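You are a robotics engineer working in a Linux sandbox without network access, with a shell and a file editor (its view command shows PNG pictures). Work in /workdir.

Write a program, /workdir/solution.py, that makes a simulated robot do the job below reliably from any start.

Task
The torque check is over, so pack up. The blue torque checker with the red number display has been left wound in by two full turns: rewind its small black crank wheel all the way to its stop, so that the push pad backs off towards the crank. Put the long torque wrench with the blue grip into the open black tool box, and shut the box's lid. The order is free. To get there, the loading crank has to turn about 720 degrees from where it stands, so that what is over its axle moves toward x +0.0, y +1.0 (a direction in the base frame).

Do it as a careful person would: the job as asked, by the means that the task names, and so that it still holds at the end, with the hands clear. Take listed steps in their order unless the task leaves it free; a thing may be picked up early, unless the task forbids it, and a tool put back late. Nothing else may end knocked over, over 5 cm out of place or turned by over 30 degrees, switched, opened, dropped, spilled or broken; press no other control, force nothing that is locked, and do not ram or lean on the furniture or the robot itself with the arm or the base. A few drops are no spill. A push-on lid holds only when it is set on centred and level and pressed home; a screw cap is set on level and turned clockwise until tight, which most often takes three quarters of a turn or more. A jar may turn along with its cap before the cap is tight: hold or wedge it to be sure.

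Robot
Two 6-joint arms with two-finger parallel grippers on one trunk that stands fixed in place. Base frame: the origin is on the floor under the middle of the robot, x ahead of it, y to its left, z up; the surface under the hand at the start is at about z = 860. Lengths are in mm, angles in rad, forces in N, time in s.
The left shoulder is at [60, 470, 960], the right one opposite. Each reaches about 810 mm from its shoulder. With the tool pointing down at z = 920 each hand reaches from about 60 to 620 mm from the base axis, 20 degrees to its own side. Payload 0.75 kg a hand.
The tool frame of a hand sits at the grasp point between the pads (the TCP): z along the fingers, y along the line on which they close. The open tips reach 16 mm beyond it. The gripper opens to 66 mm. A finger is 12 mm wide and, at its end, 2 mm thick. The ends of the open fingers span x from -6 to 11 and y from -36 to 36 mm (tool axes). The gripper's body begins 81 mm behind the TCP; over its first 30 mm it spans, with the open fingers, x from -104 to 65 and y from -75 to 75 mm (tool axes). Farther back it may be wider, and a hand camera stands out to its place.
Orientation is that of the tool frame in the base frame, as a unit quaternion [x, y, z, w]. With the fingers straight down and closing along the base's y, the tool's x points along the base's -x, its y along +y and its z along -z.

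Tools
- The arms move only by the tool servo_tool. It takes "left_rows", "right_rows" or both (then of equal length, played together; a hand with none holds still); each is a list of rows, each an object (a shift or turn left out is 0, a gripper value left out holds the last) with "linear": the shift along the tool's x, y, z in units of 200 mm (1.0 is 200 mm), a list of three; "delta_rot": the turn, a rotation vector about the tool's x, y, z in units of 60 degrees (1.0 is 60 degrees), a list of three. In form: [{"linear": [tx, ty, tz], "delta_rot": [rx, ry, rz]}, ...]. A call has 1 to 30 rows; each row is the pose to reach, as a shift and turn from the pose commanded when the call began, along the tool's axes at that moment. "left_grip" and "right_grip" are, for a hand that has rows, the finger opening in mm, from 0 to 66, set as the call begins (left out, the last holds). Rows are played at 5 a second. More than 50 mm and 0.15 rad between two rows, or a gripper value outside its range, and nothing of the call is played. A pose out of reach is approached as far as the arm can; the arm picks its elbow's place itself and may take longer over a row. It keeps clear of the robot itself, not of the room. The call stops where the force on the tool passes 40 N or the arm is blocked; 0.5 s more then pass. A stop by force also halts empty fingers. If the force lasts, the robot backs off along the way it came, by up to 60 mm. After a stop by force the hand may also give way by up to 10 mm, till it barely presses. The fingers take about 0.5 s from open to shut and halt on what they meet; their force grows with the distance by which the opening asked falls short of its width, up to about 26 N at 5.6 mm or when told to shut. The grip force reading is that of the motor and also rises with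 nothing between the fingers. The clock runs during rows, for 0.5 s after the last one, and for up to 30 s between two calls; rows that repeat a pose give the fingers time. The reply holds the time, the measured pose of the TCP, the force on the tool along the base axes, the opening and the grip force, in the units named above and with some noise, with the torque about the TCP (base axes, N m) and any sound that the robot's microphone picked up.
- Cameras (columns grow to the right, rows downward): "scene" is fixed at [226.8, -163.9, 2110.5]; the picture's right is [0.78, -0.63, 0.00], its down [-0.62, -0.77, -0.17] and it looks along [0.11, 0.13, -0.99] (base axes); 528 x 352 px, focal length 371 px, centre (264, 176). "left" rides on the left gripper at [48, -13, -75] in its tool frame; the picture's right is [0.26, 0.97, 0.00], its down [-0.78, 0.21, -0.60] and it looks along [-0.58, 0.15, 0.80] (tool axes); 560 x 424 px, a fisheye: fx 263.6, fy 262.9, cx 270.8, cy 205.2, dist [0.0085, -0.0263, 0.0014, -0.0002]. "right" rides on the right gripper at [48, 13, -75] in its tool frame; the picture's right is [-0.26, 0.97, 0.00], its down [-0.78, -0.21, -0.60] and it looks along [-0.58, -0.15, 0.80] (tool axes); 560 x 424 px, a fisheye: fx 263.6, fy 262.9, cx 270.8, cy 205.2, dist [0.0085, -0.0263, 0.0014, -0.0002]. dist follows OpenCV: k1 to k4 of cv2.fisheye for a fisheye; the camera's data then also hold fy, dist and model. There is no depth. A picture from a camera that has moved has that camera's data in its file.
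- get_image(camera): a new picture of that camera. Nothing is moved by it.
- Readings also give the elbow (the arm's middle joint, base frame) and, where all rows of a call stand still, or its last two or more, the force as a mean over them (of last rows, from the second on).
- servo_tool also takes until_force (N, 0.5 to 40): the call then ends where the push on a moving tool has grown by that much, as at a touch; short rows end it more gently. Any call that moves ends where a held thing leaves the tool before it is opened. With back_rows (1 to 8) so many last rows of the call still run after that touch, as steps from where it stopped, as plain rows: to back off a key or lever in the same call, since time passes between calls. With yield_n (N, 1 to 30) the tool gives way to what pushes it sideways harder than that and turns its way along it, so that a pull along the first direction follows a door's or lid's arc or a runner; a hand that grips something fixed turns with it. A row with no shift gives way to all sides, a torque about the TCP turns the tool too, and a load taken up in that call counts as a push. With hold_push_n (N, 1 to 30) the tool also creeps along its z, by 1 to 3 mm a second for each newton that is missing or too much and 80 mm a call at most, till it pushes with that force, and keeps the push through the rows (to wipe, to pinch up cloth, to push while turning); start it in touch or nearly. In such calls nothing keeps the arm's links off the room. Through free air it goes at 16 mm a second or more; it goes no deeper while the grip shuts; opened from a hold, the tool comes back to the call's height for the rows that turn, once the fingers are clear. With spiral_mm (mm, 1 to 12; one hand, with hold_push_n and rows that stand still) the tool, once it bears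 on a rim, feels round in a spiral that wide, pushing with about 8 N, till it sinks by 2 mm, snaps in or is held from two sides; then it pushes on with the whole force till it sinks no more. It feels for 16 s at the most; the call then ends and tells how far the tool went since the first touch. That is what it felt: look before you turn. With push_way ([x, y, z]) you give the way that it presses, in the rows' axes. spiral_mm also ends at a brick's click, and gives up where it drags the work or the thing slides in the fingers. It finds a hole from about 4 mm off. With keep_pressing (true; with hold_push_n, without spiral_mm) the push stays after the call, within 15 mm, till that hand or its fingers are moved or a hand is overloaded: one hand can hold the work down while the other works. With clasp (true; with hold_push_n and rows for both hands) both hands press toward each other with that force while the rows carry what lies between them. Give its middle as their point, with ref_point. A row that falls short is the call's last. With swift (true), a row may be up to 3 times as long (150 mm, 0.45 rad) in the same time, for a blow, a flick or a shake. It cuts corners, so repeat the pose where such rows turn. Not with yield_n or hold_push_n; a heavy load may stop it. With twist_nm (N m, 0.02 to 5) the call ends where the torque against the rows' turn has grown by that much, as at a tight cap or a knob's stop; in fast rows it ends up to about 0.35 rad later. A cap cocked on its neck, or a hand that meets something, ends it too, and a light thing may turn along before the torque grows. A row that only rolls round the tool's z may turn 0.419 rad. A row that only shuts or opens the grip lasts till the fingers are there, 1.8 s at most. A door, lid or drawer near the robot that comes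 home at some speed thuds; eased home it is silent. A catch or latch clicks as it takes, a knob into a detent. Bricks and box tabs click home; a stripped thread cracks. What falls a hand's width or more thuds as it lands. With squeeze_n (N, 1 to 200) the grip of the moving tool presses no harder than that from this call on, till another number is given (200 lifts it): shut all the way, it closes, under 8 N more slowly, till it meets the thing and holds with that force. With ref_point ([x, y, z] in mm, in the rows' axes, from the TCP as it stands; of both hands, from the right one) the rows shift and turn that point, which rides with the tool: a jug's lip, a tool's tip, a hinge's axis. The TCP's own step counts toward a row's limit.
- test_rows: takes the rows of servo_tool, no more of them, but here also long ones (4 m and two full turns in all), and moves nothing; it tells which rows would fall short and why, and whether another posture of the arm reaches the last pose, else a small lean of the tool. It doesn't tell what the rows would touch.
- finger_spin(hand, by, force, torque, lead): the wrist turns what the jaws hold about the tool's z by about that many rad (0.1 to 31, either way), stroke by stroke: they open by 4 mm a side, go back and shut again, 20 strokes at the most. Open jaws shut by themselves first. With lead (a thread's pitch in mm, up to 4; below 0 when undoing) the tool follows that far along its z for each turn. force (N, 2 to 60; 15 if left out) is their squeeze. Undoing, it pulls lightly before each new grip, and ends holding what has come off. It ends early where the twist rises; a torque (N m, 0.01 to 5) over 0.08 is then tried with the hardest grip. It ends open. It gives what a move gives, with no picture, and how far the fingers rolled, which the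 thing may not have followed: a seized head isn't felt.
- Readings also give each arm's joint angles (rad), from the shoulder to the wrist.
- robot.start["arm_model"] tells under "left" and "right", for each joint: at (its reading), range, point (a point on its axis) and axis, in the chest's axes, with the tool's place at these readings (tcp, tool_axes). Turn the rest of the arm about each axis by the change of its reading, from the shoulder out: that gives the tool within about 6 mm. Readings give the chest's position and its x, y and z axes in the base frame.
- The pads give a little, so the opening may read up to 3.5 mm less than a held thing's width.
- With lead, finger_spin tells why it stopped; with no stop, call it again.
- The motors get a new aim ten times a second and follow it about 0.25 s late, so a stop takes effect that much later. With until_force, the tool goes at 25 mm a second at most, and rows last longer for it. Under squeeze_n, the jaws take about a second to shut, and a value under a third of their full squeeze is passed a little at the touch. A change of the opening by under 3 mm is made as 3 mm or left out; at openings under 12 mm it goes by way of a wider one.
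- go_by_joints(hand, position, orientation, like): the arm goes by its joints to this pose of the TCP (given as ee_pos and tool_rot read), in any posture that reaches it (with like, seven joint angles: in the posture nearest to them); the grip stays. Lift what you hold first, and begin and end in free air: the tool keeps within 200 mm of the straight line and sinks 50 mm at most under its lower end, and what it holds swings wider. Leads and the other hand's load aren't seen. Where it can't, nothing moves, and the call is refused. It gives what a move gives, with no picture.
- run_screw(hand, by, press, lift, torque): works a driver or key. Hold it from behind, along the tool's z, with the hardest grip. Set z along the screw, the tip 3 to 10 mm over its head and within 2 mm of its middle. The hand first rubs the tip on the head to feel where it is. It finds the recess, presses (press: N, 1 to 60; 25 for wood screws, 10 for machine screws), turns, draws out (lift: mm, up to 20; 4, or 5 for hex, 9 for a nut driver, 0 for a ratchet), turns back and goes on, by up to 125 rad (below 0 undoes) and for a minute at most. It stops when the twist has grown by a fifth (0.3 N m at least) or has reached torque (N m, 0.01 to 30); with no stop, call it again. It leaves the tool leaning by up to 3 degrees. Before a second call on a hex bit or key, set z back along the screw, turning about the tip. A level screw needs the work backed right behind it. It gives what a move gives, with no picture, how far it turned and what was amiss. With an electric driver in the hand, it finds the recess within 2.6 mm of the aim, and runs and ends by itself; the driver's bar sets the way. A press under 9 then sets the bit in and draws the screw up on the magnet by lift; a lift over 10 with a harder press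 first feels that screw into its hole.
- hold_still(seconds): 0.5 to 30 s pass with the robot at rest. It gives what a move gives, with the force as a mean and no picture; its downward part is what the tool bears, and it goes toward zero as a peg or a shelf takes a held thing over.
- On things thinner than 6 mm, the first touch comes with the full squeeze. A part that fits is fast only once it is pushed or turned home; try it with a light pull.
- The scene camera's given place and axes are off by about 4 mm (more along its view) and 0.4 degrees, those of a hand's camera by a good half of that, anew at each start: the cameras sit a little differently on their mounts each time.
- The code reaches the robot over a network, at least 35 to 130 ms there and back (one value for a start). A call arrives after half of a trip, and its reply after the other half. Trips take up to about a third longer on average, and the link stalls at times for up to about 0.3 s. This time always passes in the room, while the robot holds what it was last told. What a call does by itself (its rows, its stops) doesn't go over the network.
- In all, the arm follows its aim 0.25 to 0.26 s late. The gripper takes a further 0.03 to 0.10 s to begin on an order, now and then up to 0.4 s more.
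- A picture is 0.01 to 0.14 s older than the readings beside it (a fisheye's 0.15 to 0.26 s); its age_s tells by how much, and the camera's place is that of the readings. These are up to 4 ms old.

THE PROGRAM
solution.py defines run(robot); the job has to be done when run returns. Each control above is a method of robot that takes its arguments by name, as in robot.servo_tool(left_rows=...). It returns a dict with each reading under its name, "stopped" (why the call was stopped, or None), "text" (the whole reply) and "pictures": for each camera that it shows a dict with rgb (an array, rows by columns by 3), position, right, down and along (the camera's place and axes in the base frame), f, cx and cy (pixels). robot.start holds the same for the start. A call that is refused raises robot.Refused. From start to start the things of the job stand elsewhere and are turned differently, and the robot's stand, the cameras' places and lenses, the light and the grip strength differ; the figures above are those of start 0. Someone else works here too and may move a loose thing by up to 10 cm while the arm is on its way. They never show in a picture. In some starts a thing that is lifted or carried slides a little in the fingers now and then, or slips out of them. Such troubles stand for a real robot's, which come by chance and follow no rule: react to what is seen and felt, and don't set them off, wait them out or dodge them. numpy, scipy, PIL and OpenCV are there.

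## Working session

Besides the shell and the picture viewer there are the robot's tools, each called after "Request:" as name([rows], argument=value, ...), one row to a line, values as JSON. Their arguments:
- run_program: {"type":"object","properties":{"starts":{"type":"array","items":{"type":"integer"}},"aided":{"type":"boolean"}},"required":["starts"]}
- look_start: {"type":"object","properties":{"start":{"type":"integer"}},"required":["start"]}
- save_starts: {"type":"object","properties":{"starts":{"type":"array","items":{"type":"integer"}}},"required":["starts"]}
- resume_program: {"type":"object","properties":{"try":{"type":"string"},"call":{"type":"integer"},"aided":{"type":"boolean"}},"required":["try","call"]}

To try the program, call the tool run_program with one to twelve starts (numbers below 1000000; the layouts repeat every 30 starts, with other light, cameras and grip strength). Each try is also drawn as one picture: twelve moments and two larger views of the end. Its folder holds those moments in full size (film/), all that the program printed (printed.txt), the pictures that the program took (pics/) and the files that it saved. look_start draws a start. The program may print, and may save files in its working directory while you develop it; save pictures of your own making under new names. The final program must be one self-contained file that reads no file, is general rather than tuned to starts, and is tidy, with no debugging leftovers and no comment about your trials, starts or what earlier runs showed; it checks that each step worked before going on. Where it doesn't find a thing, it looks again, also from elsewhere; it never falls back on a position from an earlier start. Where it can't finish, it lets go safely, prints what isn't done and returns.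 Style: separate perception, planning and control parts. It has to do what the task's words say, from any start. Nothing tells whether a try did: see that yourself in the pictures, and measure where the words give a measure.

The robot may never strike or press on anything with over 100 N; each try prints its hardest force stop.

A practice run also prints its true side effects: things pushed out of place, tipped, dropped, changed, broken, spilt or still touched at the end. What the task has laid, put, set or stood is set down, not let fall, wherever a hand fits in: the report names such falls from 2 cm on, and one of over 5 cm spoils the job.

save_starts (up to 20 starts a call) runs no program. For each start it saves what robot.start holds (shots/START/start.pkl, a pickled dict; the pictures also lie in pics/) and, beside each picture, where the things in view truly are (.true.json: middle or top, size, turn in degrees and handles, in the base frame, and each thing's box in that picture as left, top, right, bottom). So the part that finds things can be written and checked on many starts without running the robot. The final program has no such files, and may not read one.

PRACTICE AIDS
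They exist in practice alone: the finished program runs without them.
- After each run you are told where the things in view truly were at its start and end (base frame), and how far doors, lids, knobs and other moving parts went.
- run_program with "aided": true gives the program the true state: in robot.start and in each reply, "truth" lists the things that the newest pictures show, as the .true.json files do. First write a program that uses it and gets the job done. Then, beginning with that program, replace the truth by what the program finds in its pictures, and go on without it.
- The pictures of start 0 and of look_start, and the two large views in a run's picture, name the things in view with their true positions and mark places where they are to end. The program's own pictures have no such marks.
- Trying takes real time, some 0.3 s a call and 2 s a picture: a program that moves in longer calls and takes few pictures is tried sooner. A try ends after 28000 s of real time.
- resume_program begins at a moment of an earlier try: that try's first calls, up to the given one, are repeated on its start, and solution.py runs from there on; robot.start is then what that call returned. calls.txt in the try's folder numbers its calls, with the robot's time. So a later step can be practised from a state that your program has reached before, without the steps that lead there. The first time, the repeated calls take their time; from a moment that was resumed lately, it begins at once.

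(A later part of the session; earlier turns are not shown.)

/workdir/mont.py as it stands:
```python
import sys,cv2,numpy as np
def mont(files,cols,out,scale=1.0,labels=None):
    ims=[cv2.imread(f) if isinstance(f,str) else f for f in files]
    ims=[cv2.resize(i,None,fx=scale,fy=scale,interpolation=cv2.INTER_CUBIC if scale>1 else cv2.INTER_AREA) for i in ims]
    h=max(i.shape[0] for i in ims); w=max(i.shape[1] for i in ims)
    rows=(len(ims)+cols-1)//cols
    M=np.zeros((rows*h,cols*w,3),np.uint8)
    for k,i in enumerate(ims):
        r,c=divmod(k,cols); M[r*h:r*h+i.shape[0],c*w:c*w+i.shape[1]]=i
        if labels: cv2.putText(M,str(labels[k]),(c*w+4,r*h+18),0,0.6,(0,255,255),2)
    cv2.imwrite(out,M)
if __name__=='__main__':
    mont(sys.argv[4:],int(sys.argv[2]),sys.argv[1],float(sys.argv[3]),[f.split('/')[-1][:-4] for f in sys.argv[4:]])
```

View /workdir/v/a.png

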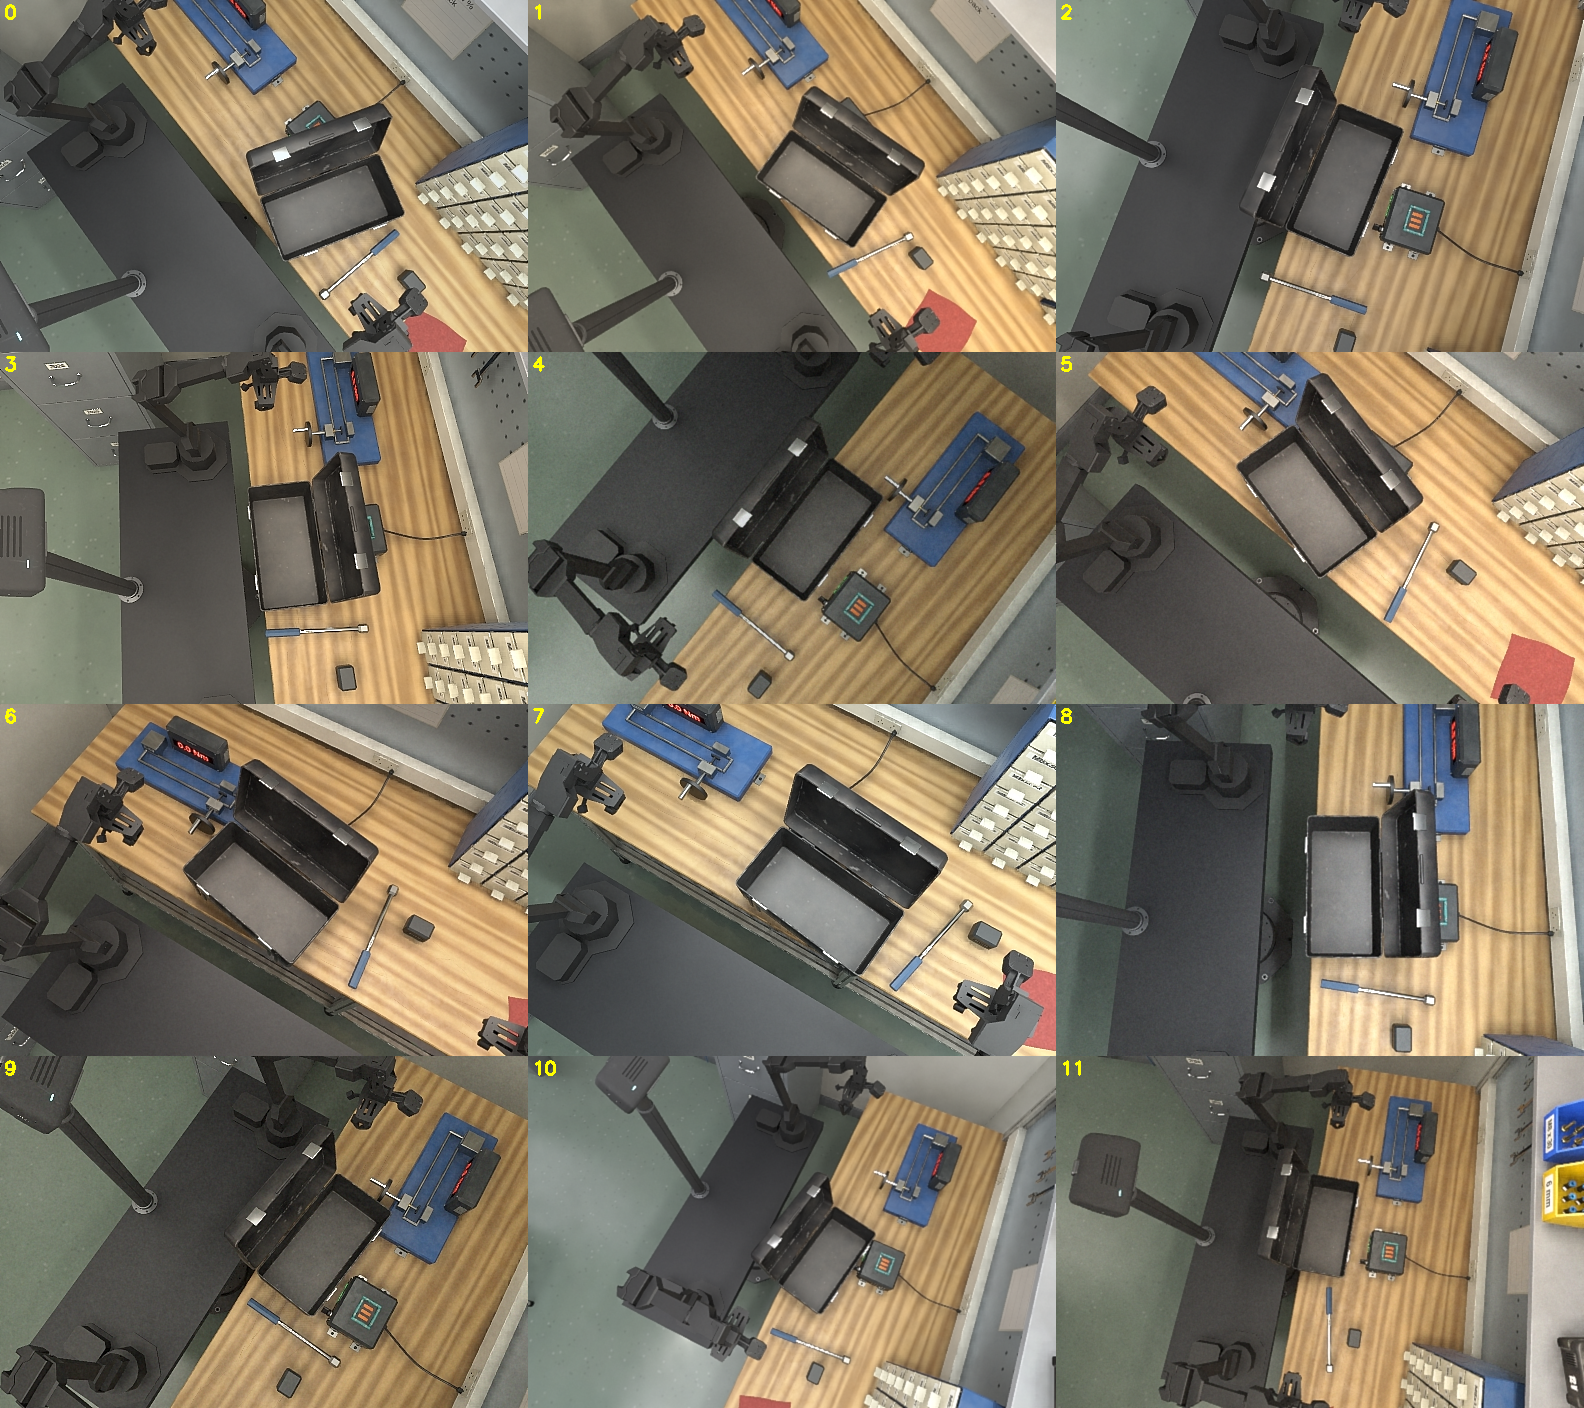

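View /workdir/v/b.png

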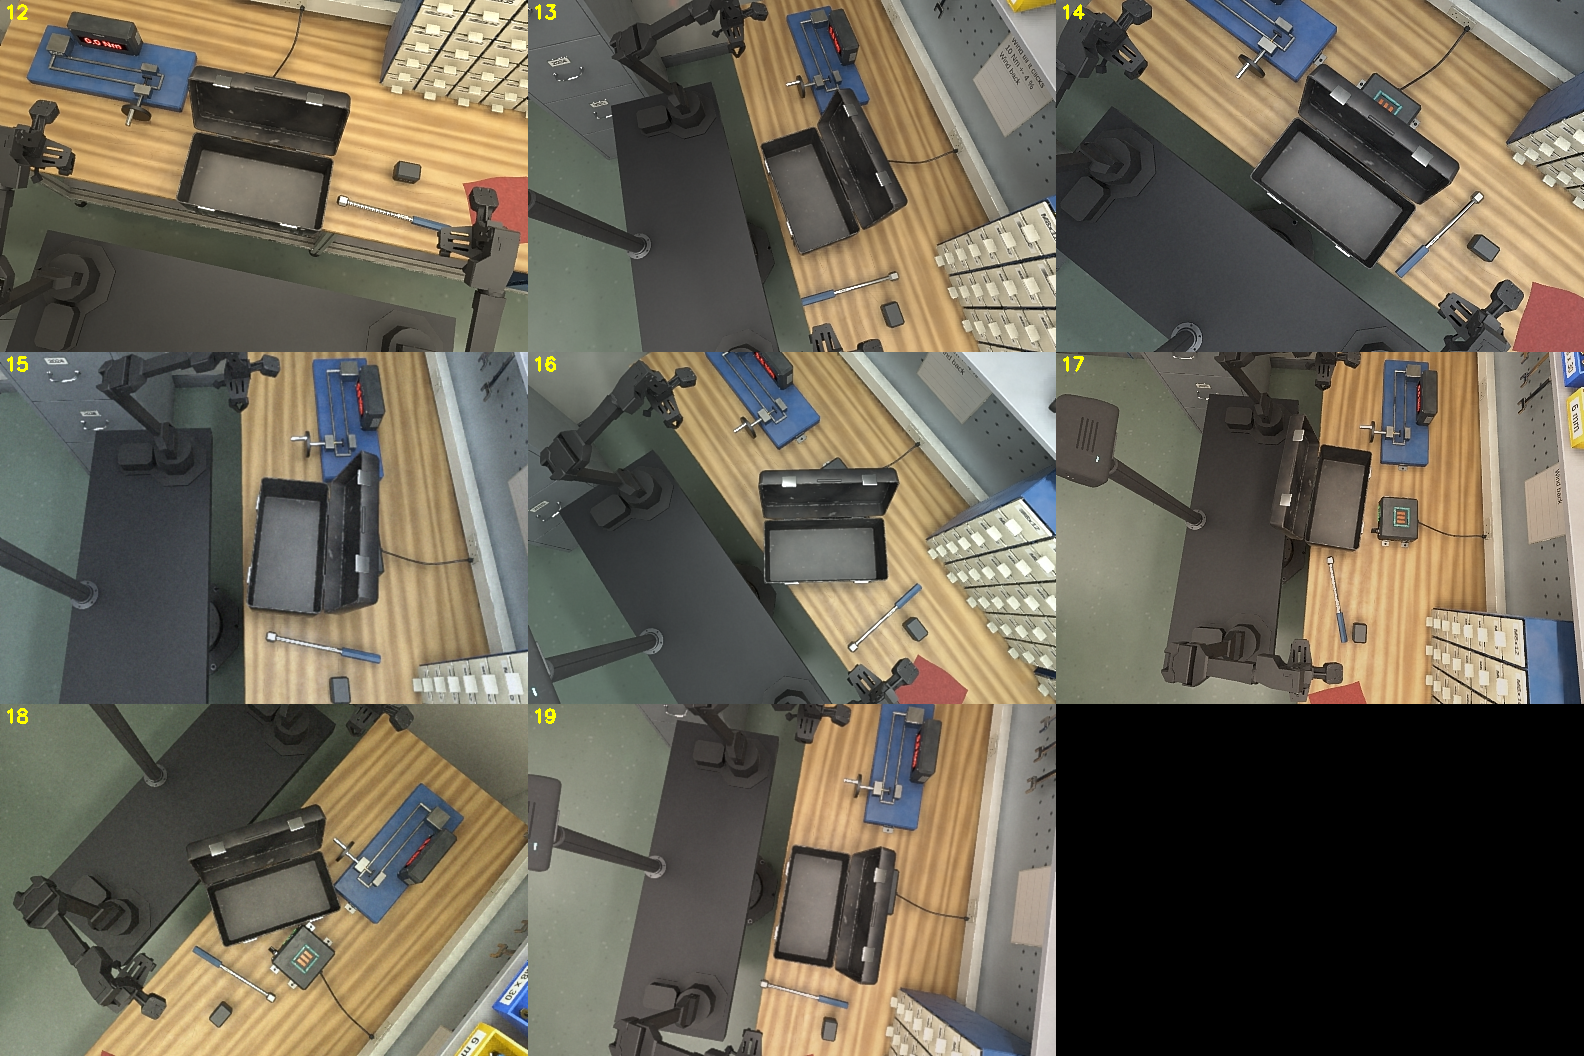

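```bash
cd /workdir; python3 -c "
from mont import mont
mont([f'shots/{s}/pics/000_left.png' for s in (1,3,4,9,11,15)],3,'v/a.png',1,[1,3,4,9,11,15])
import cv2
def crop(s,box,sc):
    i=cv2.imread(f'shots/{s}/pics/000_scene.png'); x0,y0,x1,y1=box
    return cv2.resize(i[y0:y1,x0:x1],None,fx=sc,fy=sc,interpolation=cv2.INTER_CUBIC)
mont([crop(2,(180,40,440,270),3),crop(7,(60,0,440,290),2.4)],2,'v/b.png',1)
"
```

```text
(no output)
```

View /workdir/v/a.png

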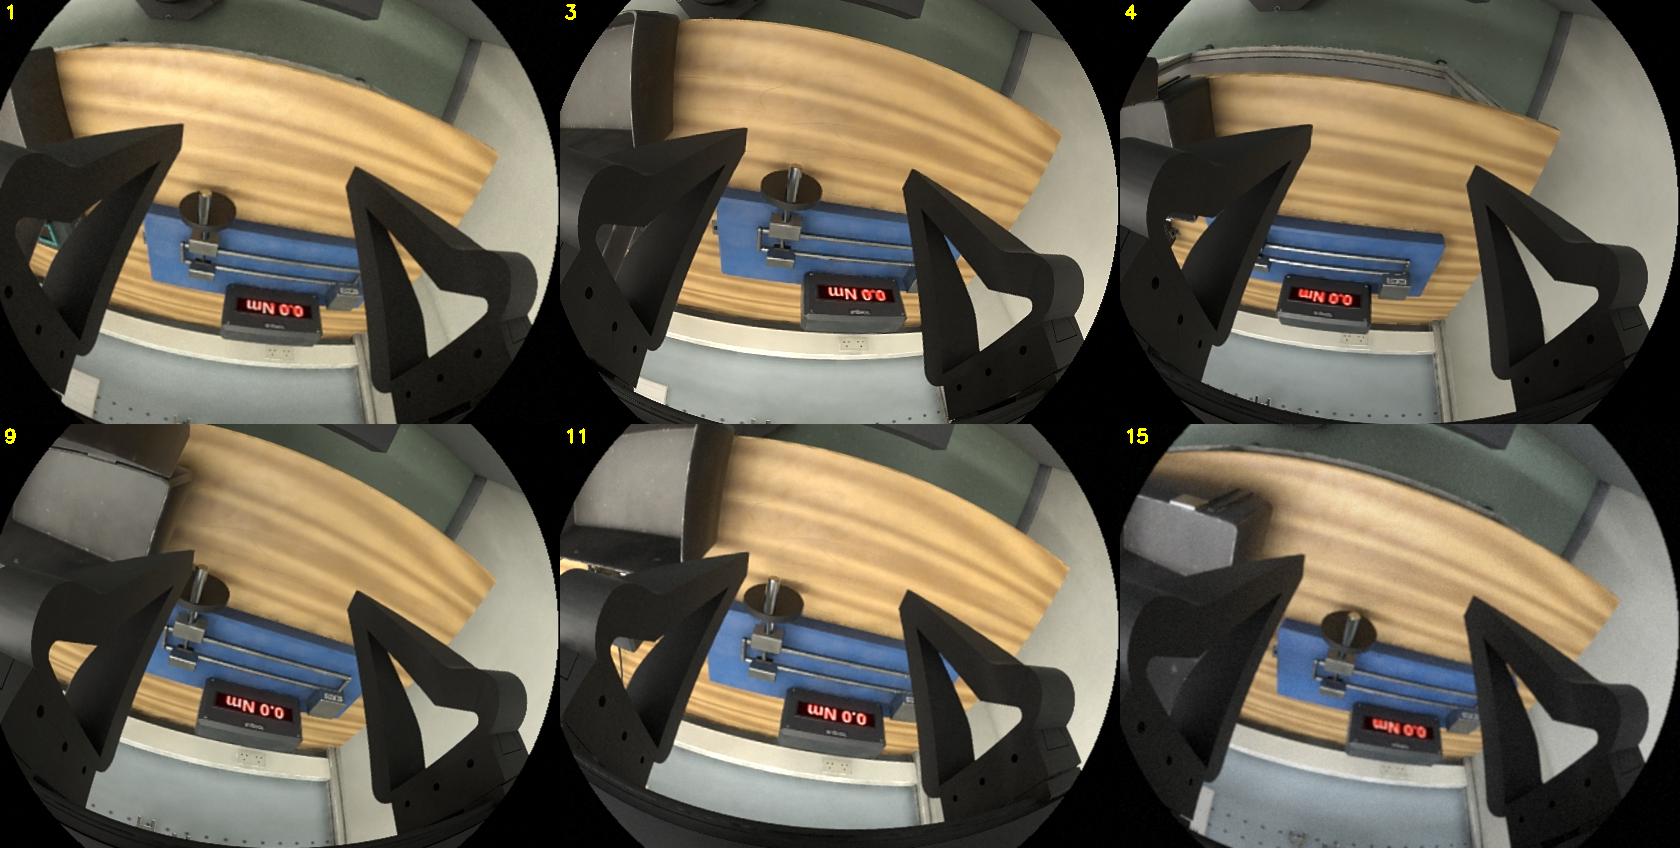

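View /workdir/v/b.png

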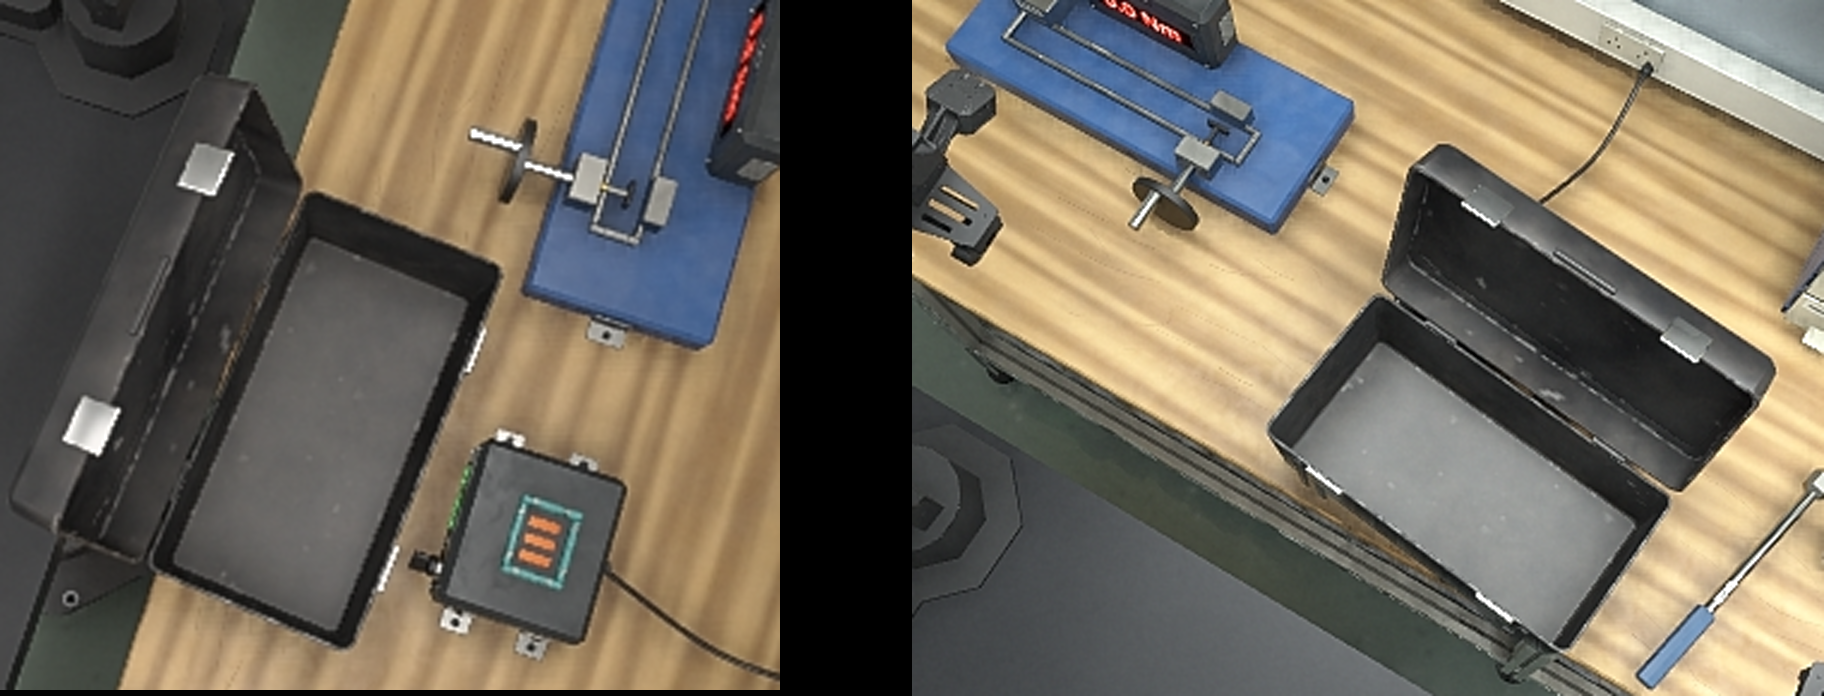

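```bash
cd /workdir; mkdir -p dev; cat > dev/lib0.py <<'E'
import numpy as np, pickle, json
from scipy.spatial.transform import Rotation as Rot
np.set_printoptions(precision=2,suppress=True,linewidth=200)
def unit(v):
    v=np.asarray(v,float); return v/np.linalg.norm(v)
def pose(p,R):
    T=np.eye(4); T[:3,:3]=R; T[:3,3]=p; return T
def axes(z,y):
    z=unit(z); y=np.asarray(y,float); y=unit(y-z*(y@z)); return np.column_stack([np.cross(y,z),y,z])
def rv(v): return Rot.from_rotvec(v).as_matrix()
class Arm:
    def __init__(s,robot,side):
        s.r=robot; s.side=side; s.last=robot.start; s.cmd=s.meas(); s.log=[]
    def meas(s,rep=None):
        rep=rep or s.last
        return pose(rep[s.side+'_ee_pos'],Rot.from_quat(rep[s.side+'_tool_rot']).as_matrix())
    def play(s,Ts,grip=None,**kw):
        for i in range(0,len(Ts),30):
            part=Ts[i:i+30]; inv=np.linalg.inv(s.cmd); rows=[]
            for T in part:
                D=inv@T
                rows.append({'linear':(D[:3,3]/200).tolist(),'delta_rot':(Rot.from_matrix(D[:3,:3]).as_rotvec()/(np.pi/3)).tolist()})
            a={s.side+'_rows':rows}
            if grip is not None: a[s.side+'_grip']=grip
            s.last=s.r.servo_tool(**a,**kw)
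            s.cmd=part[-1].copy()
            if s.last['stopped']:
                print('STOPPED',s.last['stopped']); s.cmd=s.meas(); break
        return s.last
    def line(s,T,step=35,turn=0.12,T0=None):
        T0=s.cmd if T0 is None else T0
        d=T[:3,3]-T0[:3,3]; w=Rot.from_matrix(T[:3,:3]@T0[:3,:3].T).as_rotvec()
        n=int(max(1,np.ceil(np.linalg.norm(d)/step),np.ceil(np.linalg.norm(w)/turn)))
        return [pose(T0[:3,3]+d*k/n,rv(w*k/n)@T0[:3,:3]) for k in range(1,n+1)]
    def go(s,T,step=35,turn=0.12,hold=1,**kw):
        Ts=s.line(T,step,turn)
        r=s.play(Ts+[Ts[-1]]*hold,**kw); s.report(T); return r
    def report(s,T=None):
        M=s.meas(); T=s.cmd if T is None else T
        print(s.side,'t',s.last['time_s'],'pos',M[:3,3],'err',M[:3,3]-T[:3,3],'rot',np.degrees(Rot.from_matrix(M[:3,:3]@T[:3,:3].T).as_rotvec()),'F',s.last[s.side+'_force'],'open',s.last[s.side+'_opening'],'q',s.last[s.side+'_joint angles'])
def truth(rep):
    t=rep['truth']
    if isinstance(t,dict): t=t.get('things',t)
    return {x['name']:x for x in t}
E
cat dev/lib0.py > solution.py; cat >> solution.py <<'E'
def run(robot):
    print(robot.start['truth'])
    L=Arm(robot,'left'); R=Arm(robot,'right')
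    down=axes([0,0,-1],[0,1,0])
    r=L.go(pose([400,370,1100],down)); print(r['text']); print(r.keys(), list(r['pictures']))
    r=robot.get_image(camera='left'); print(r['text']); print(r.keys(), list(r['pictures']))
    L.go(pose([400,370,1020],down)); robot.get_image(camera='left')
    Rl=rv([-0.7,0,0])@down
    L.go(pose([420,410,990],Rl)); robot.get_image(camera='left'); robot.get_image(camera='scene')
    L.go(pose([425,390,965],Rl)); robot.get_image(camera='left')
    L.go(pose([380,420,1100],down))
    R.go(pose([400,-419,1050],down)); robot.get_image(camera='right')
    R.go(pose([400,-419,950],down)); robot.get_image(camera='right')
    R.go(pose([400,-419,1150],down))
    # look at the back of the lid with the left hand
    L.go(pose([380,300,1200],axes([0,-0.6,-0.8],[1,0,0]))); robot.get_image(camera='left')
    L.go(pose([400,200,1080],axes([0,-0.9,-0.4],[1,0,0]))); robot.get_image(camera='left')
    L.go(pose([380,300,1250],axes([0,-0.9,-0.4],[1,0,0])))
    # hands high, towards the scene camera
    L.go(pose([250,150,1600],axes([0.3,-1,0],[1,0,0])),grip=12); robot.get_image(camera='scene')
    R.go(pose([300,-400,1400],axes([1,0,0],[0,1,0])),grip=12)
    R.go(pose([400,-250,1600],axes([0.6,0.8,0],[0,0,1]))); robot.get_image(camera='scene'); robot.get_image(camera='left'); robot.get_image(camera='right')
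E
```

```text
(no output)
```

Request:
run_program(starts=[0], aided=true)

```text
start 0: the program ran to its end; ended at 30 s after 27 calls; force stops 0; side effects: none; picture: runs/002_start0/film.png
truly, at the start (base frame, mm): loading crank middle [458.0, 370.0, 919.0], turned to 720.0 degrees (shut 0.0, open 1080.0); torque wrench middle [414.0, -419.0, 873.0], turned 0.0 degrees; tool box middle [447.0, -216.0, 921.0], turned -18.0 degrees; tool box lid middle [502.0, -50.0, 1077.0], turned to 105.0 degrees (shut 0.0, open 105.0); tool battery middle [500.0, -559.0, 892.0], turned -90.0 degrees; torque checker push pad middle [574.0, 370.0, 919.0], slid to -0.0 (shut 0.0, open 26.0); red rag middle [403.0, -751.0, 861.0], its own corners [[274.0, -688.0, 861.0], [336.0, -875.0, 862.0], [525.0, -813.0, 861.0], [463.0, -626.0, 861.0]], 100% lying open
truly, at the end (base frame, mm): loading crank middle [458.0, 370.0, 919.0], turned to 720.0 degrees (shut 0.0, open 1080.0); torque wrench middle [414.0, -419.0, 873.0], turned 0.0 degrees; tool box middle [447.0, -216.0, 921.0], turned -18.0 degrees; tool box lid middle [502.0, -50.0, 1077.0], turned to 105.0 degrees (shut 0.0, open 105.0)
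truly, parts that move: loading crank turns from 0 (shut) to 1080 (open) degrees: 720 at the start, 720 to 720 on the way, 720 at the end; tool box lid turns from 0 (shut) to 105 (open) degrees: 105 at the start, 105 to 105 on the way, 105 at the end; torque checker push pad slides from 0 (shut) to 26 (open) mm: -0 at the start, -0 to -0 on the way, -0 at the end; twelve millimetre black bolt drawer slides from 0 (shut) to 126 (open) mm: 0 at the start, 0 to 0 on the way, 0 at the end; sixteen millimetre black bolt drawer slides from 0 (shut) to 126 (open) mm: 0 at the start, 0 to 0 on the way, 0 at the end; thirty millimetre stainless bolt drawer slides from 0 (shut) to 126 (open) mm: 0 at the start, 0 to 0 on the way, 0 at the end; thirty millimetre black bolt drawer slides from 0 (shut) to 126 (open) mm: 0 at the start, 0 to 0 on the way, 0 at the end; thirty-five millimetre stainless bolt drawer slides from 0 (shut) to 126 (open) mm: 0 at the start, 0 to 0 on the way, 0 at the end
t_grasp_force', 'left_joint angles', 'left_elbow', 'right_ee_pos', 'right_tool_rot', 'right_force', 'right_torque', 'right_opening', 'right_grasp_force', 'right_joint angles', 'right_elbow', "left joints allow a turn about the tool's z of", 'chest position', 'chest axes', 'truth', 'pictures']) []
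taken
dict_keys(['stopped', 'text', 'taken', 'truth', 'pictures']) ['left']
left t 3.2 pos [ 400.5  370.1 1025.6] err [0.5 0.1 5.6] rot [-0.11 -0.34  0.23] F [3.2, 0.0, 7.7] open 66.0 q [0.284, -0.012, 0.0, 1.702, 0.0, 1.447, 0.288]
left t 5.2 pos [421.8 411.2 993.9] err [1.8 1.2 3.9] rot [ 0.34 -0.79  0.17] F [1.2, -2.0, 4.5] open 66.0 q [-0.19, 0.086, 0.0, 1.847, 0.695, 1.398, -0.384]
left t 6.4 pos [426.3 392.3 970.4] err [1.3 2.3 5.4] rot [ 0.23 -0.69  0.13] F [2.7, 1.3, 6.4] open 66.0 q [-0.138, 0.122, 0.0, 1.885, 0.719, 1.312, -0.396]
left t 8.4 pos [ 382.8  419.9 1089.8] err [  2.8  -0.1 -10.2] rot [0.11 1.72 0.11] F [0.7, 1.0, -10.2] open 66.0 q [0.152, -0.086, 0.0, 1.573, 0.003, 1.686, 0.152]
right t 10.2 pos [ 399.2 -419.4 1054.9] err [-0.8 -0.4  4.9] rot [ 0.   -0.57  0.  ] F [1.4, -1.5, 6.2] open 66.0 q [0.15, -0.061, 0.0, 1.66, -0.002, 1.534, 0.148]
right t 11.6 pos [ 401.5 -418.6  954.7] err [1.5 0.4 4.7] rot [-0.11 -0.57  0.  ] F [2.5, -0.6, 7.1] open 66.0 q [0.15, 0.01, 0.0, 1.918, -0.002, 1.204, 0.15]
right t 13.7 pos [ 398.2 -419.5 1149.3] err [-1.8 -0.5 -0.7] rot [-0.23  0.   -0.11] F [-15.7, -1.6, -13.5] open 66.0 q [0.15, -0.014, 0.0, 1.286, -0.003, 1.871, 0.15]
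left t 17.2 pos [ 379.1  301.8 1198.8] err [-0.9  1.8 -1.2] rot [ 0.44 -0.03  0.44] F [-14.0, 1.5, -14.8] open 66.0 q [0.155, -0.072, 0.0, 1.316, 0.637, 1.74, -1.25]
left t 19.1 pos [ 401.5  202.2 1085. ] err [1.5 2.2 5. ] rot [ 0.57 -0.79  0.13] F [3.0, 0.4, 6.5] open 66.0 q [0.248, 0.017, 0.0, 1.862, 1.216, 1.216, -1.775]
left t 21.1 pos [ 386.1  299.8 1238.3] err [  6.1  -0.2 -11.7] rot [0.52 1.68 0.36] F [0.3, -2.3, -10.0] open 66.0 q [-0.035, -0.086, 0.0, 1.466, 1.157, 1.689, -1.382]
left t 23.8 pos [ 279.5  186.6 1511.5] err [ 29.5  36.6 -88.5] rot [ 6.09  0.72 -3.88] F [-3.5, 2.9, -5.1] open 12.5 q [0.471, 0.115, 0.0, 0.236, 0.876, 1.452, -0.284]
right t 27.4 pos [ 297.6 -395.2 1400.4] err [-2.4  4.8  0.4] rot [-0.73  0.    0.08] F [3.6, 4.6, 12.7] open 12.5 q [1.1, -0.738, 0.0, 1.672, -1.278, 1.197, 0.866]
right t 29.8 pos [ 351.9 -315.  1512.5] err [-48.1 -65.  -87.5] rot [-37.06 -18.59 -18.44] F [-5.7, -0.3, -13.7] open 12.5 q [0.438, -0.017, 0.0, 0.288, 0.082, 1.492, 0.848]
```

```bash
cd /workdir; ls -R runs/002_start0 | head -70; head -c 5000 runs/002_start0/printed.txt | tail -c 3500; cat runs/002_start0/calls.txt | cut -c1-200 | head; python3 mont.py v/a.png 3 1 $(ls runs/002_start0/pics/*.png | tail -n +1 | head -12)
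```

```text
runs/002_start0:
calls.txt
film
film.png
pics
printed.txt
solution.py

runs/002_start0/film:
00_0s.png
01_5s.png
02_5s.png
03_5s.png
04_12s.png
05_17s.png
06_24s.png
07_24s.png
08_30s.png
09_30s.png
10_30s.png
11_30s.png

runs/002_start0/pics:
000_left.json
000_left.png
000_right.json
000_right.png
000_scene.json
000_scene.png
002_left.json
002_left.png
004_left.json
004_left.png
007_left.json
007_left.png
008_scene.json
008_scene.png
010_left.json
010_left.png
013_right.json
013_right.png
016_right.json
016_right.png
020_left.json
020_left.png
022_left.json
022_left.png
026_scene.json
026_scene.png
030_scene.json
030_scene.png
031_left.json
031_left.png
032_right.json
032_right.png
] err [-3.2  1.3  0.8] rot [0.23 0.46 0.23] F [-14.1, 5.3, -9.2] open 66.0 q [0.286, -0.012, 0.0, 1.45, 0.0, 1.716, 0.288]
time_s: 1.8
left_ee_pos: [396.8, 371.3, 1100.8]
left_tool_rot: [-0.002, 1.0, 0.002, -0.004]
left_force: [-14.1, 5.3, -9.2]
left_torque: [0.11, 0.27, -0.03]
left_opening: 66.0
left_grasp_force: 0.1
left_joint angles: [0.286, -0.012, 0.0, 1.45, 0.0, 1.716, 0.288]
left_elbow: [113.0, 453.9, 1261.1]
right_ee_pos: [300.5, -469.7, 1158.1]
right_tool_rot: [-0.001, 1.0, 0.001, -0.004]
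right_force: [0.5, -0.4, 0.7]
right_torque: [-0.09, -0.01, 0.01]
right_opening: 66.0
right_grasp_force: 0.1
right_joint angles: [0.0, -0.337, 0.0, 1.585, 0.002, 1.901, -0.002]
right_elbow: [17.0, -470.1, 1263.1]
left joints allow a turn about the tool's z of: [3.316, -2.618]
chest position: [-0.2, -0.0, 959.9]
chest axes: [[1.0, 0.0, 0.0], [0.0, 1.0, 0.0], [0.0, 0.0, 1.0]]
dict_keys(['stopped', 'text', 'time_s', 'left_ee_pos', 'left_tool_rot', 'left_force', 'left_torque', 'left_opening', 'left_grasp_force', 'left_joint angles', 'left_elbow', 'right_ee_pos', 'right_tool_rot', 'right_force', 'right_torque', 'right_opening', 'right_grasp_force', 'right_joint angles', 'right_elbow', "left joints allow a turn about the tool's z of", 'chest position', 'chest axes', 'truth', 'pictures']) []
taken
dict_keys(['stopped', 'text', 'taken', 'truth', 'pictures']) ['left']
left t 3.2 pos [ 400.5  370.1 1025.6] err [0.5 0.1 5.6] rot [-0.11 -0.34  0.23] F [3.2, 0.0, 7.7] open 66.0 q [0.284, -0.012, 0.0, 1.702, 0.0, 1.447, 0.288]
left t 5.2 pos [421.8 411.2 993.9] err [1.8 1.2 3.9] rot [ 0.34 -0.79  0.17] F [1.2, -2.0, 4.5] open 66.0 q [-0.19, 0.086, 0.0, 1.847, 0.695, 1.398, -0.384]
left t 6.4 pos [426.3 392.3 970.4] err [1.3 2.3 5.4] rot [ 0.23 -0.69  0.13] F [2.7, 1.3, 6.4] open 66.0 q [-0.138, 0.122, 0.0, 1.885, 0.719, 1.312, -0.396]
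left t 8.4 pos [ 382.8  419.9 1089.8] err [  2.8  -0.1 -10.2] rot [0.11 1.72 0.11] F [0.7, 1.0, -10.2] open 66.0 q [0.152, -0.086, 0.0, 1.573, 0.003, 1.686, 0.152]
right t 10.2 pos [ 399.2 -419.4 1054.9] err [-0.8 -0.4  4.9] rot [ 0.   -0.57  0.  ] F [1.4, -1.5, 6.2] open 66.0 q [0.15, -0.061, 0.0, 1.66, -0.002, 1.534, 0.148]
right t 11.6 pos [ 401.5 -418.6  954.7] err [1.5 0.4 4.7] rot [-0.11 -0.57  0.  ] F [2.5, -0.6, 7.1] open 66.0 q [0.15, 0.01, 0.0, 1.918, -0.002, 1.204, 0.15]
right t 13.7 pos [ 398.2 -419.5 1149.3] err [-1.8 -0.5 -0.7] rot [-0.23  0.   -0.11] F [-15.7, -1.6, -13.5] open 66.0 q [0.15, -0.014, 0.0, 1.286, -0.003, 1.871, 0.15]
left t 17.2 pos [ 379.1  301.8 1198.8] err [-0.9  1.8 -1.2] rot [ 0.44 -0.03  0.44] F [-14.0, 1.5, -14.8] open 66.0 q [0.155, -0.072, 0.0, 1.316, 0.637, 1.74, -1.25]
left t 19.1 pos [ 401.5  202.2 1085. ] err [1.5 2.2 5. ] rot [ 0.57 -0.79  0.13] F [3.0, 0.4, 6.5] open 66.0 q [0.248, 0.017, 0.0, 1.862, 1.216, 1.216, -1.775]
left t 21.1 pos [ 386.1  299.8 1238.3] err [  6.1  -0.2 -11.7] rot [0.52 1.68 0.36] F [0.3, -2.3, -10.0] open 66.0 q [-0.035, -0.086, 0.0, 1.466, 1.157, 1.689, -1.382]
left t 23.8 pos [ 279.5  186.6 1511.5] err [ 29.5  36.6 -88.5] rot [ 6.09  0.72 -3.88] F [-3.5, 2.9, -5.1] open 12.5 q [0.471, 0.115, 0.0, 0.236, 0.876, 1.452, -0.284]
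right t 27.4 pos [ 297.6 -395.2 1400.4] err [-2.4  4.8  0.4] rot [-0.73  0.    0.08] F [3.6, 4.6, 12.7] open 12.5 q [1.1, -0.738, 0.0, 1.672, -1.278, 1.197, 0.866]
right t 29.8 pos [ 351.9 -315.  1512.5] err [-48.1 -65.  -87.5] rot [-37.06 -18.59 -18.44] F [-5.7, -0.3, -13.7] open 12.5 q [0.438, -0.017, 0.0, 0.288, 0.082, 1.492, 0.848]
1 1.8 s servo_tool
2 1.8 s get_image
3 3.2 s servo_tool
4 3.3 s get_image
5 5.2 s servo_tool
6 5.3 s get_image
7 5.4 s get_image
8 6.4 s servo_tool
9 6.4 s get_image
10 8.4 s servo_tool
```

View /workdir/v/a.png

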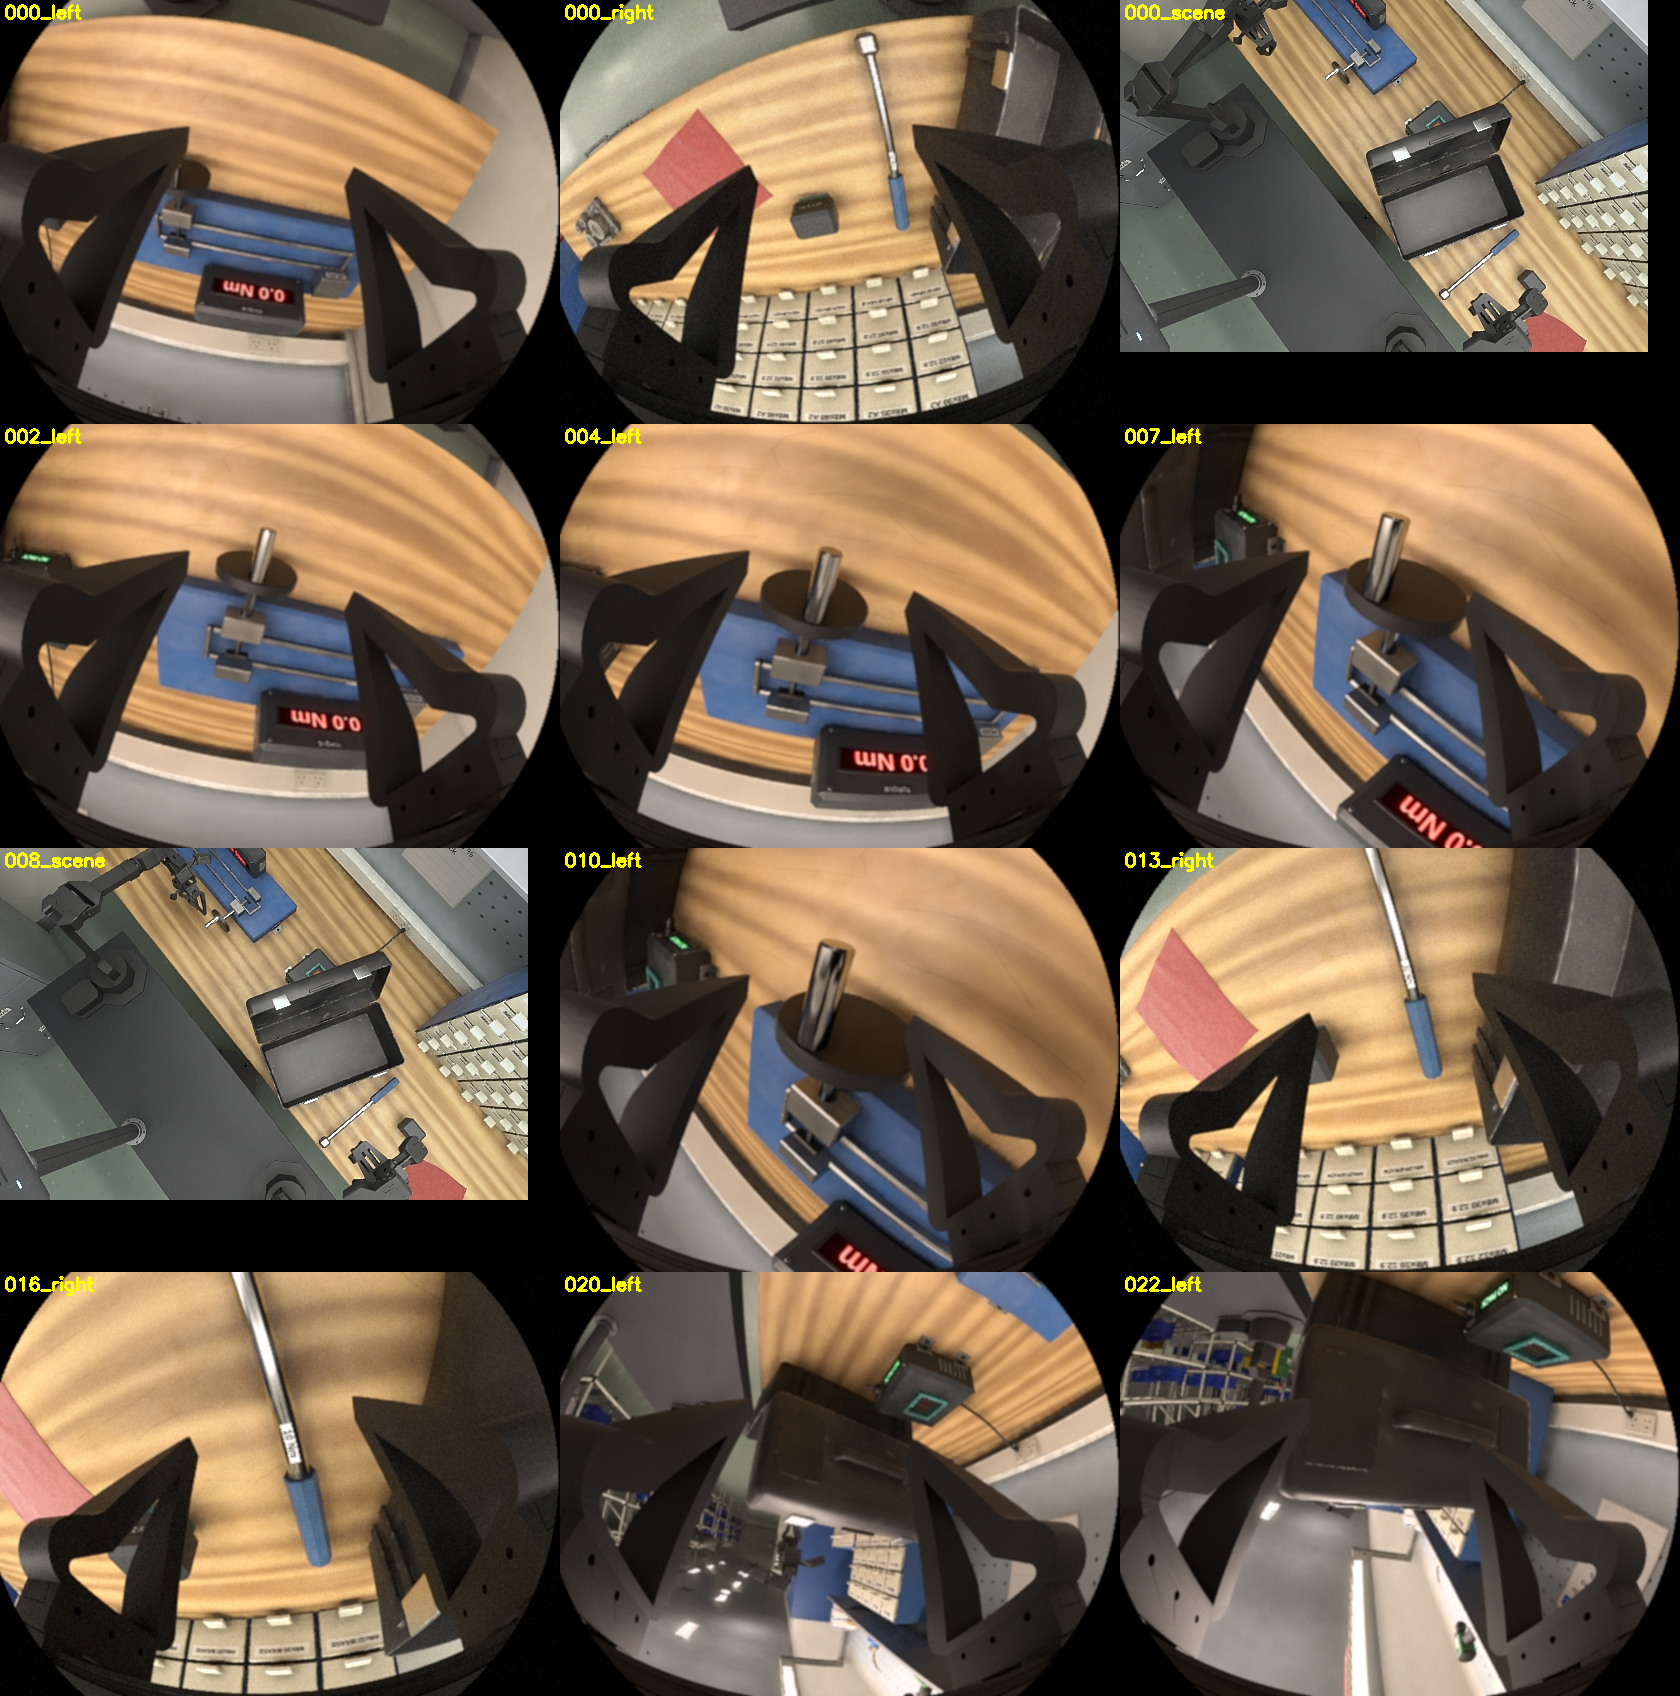

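```bash
cd /workdir; python3 mont.py v/a.png 2 1.6 runs/002_start0/pics/026_scene.png runs/002_start0/pics/030_scene.png runs/002_start0/pics/031_left.png runs/002_start0/pics/032_right.png
```

```text
(no output)
```

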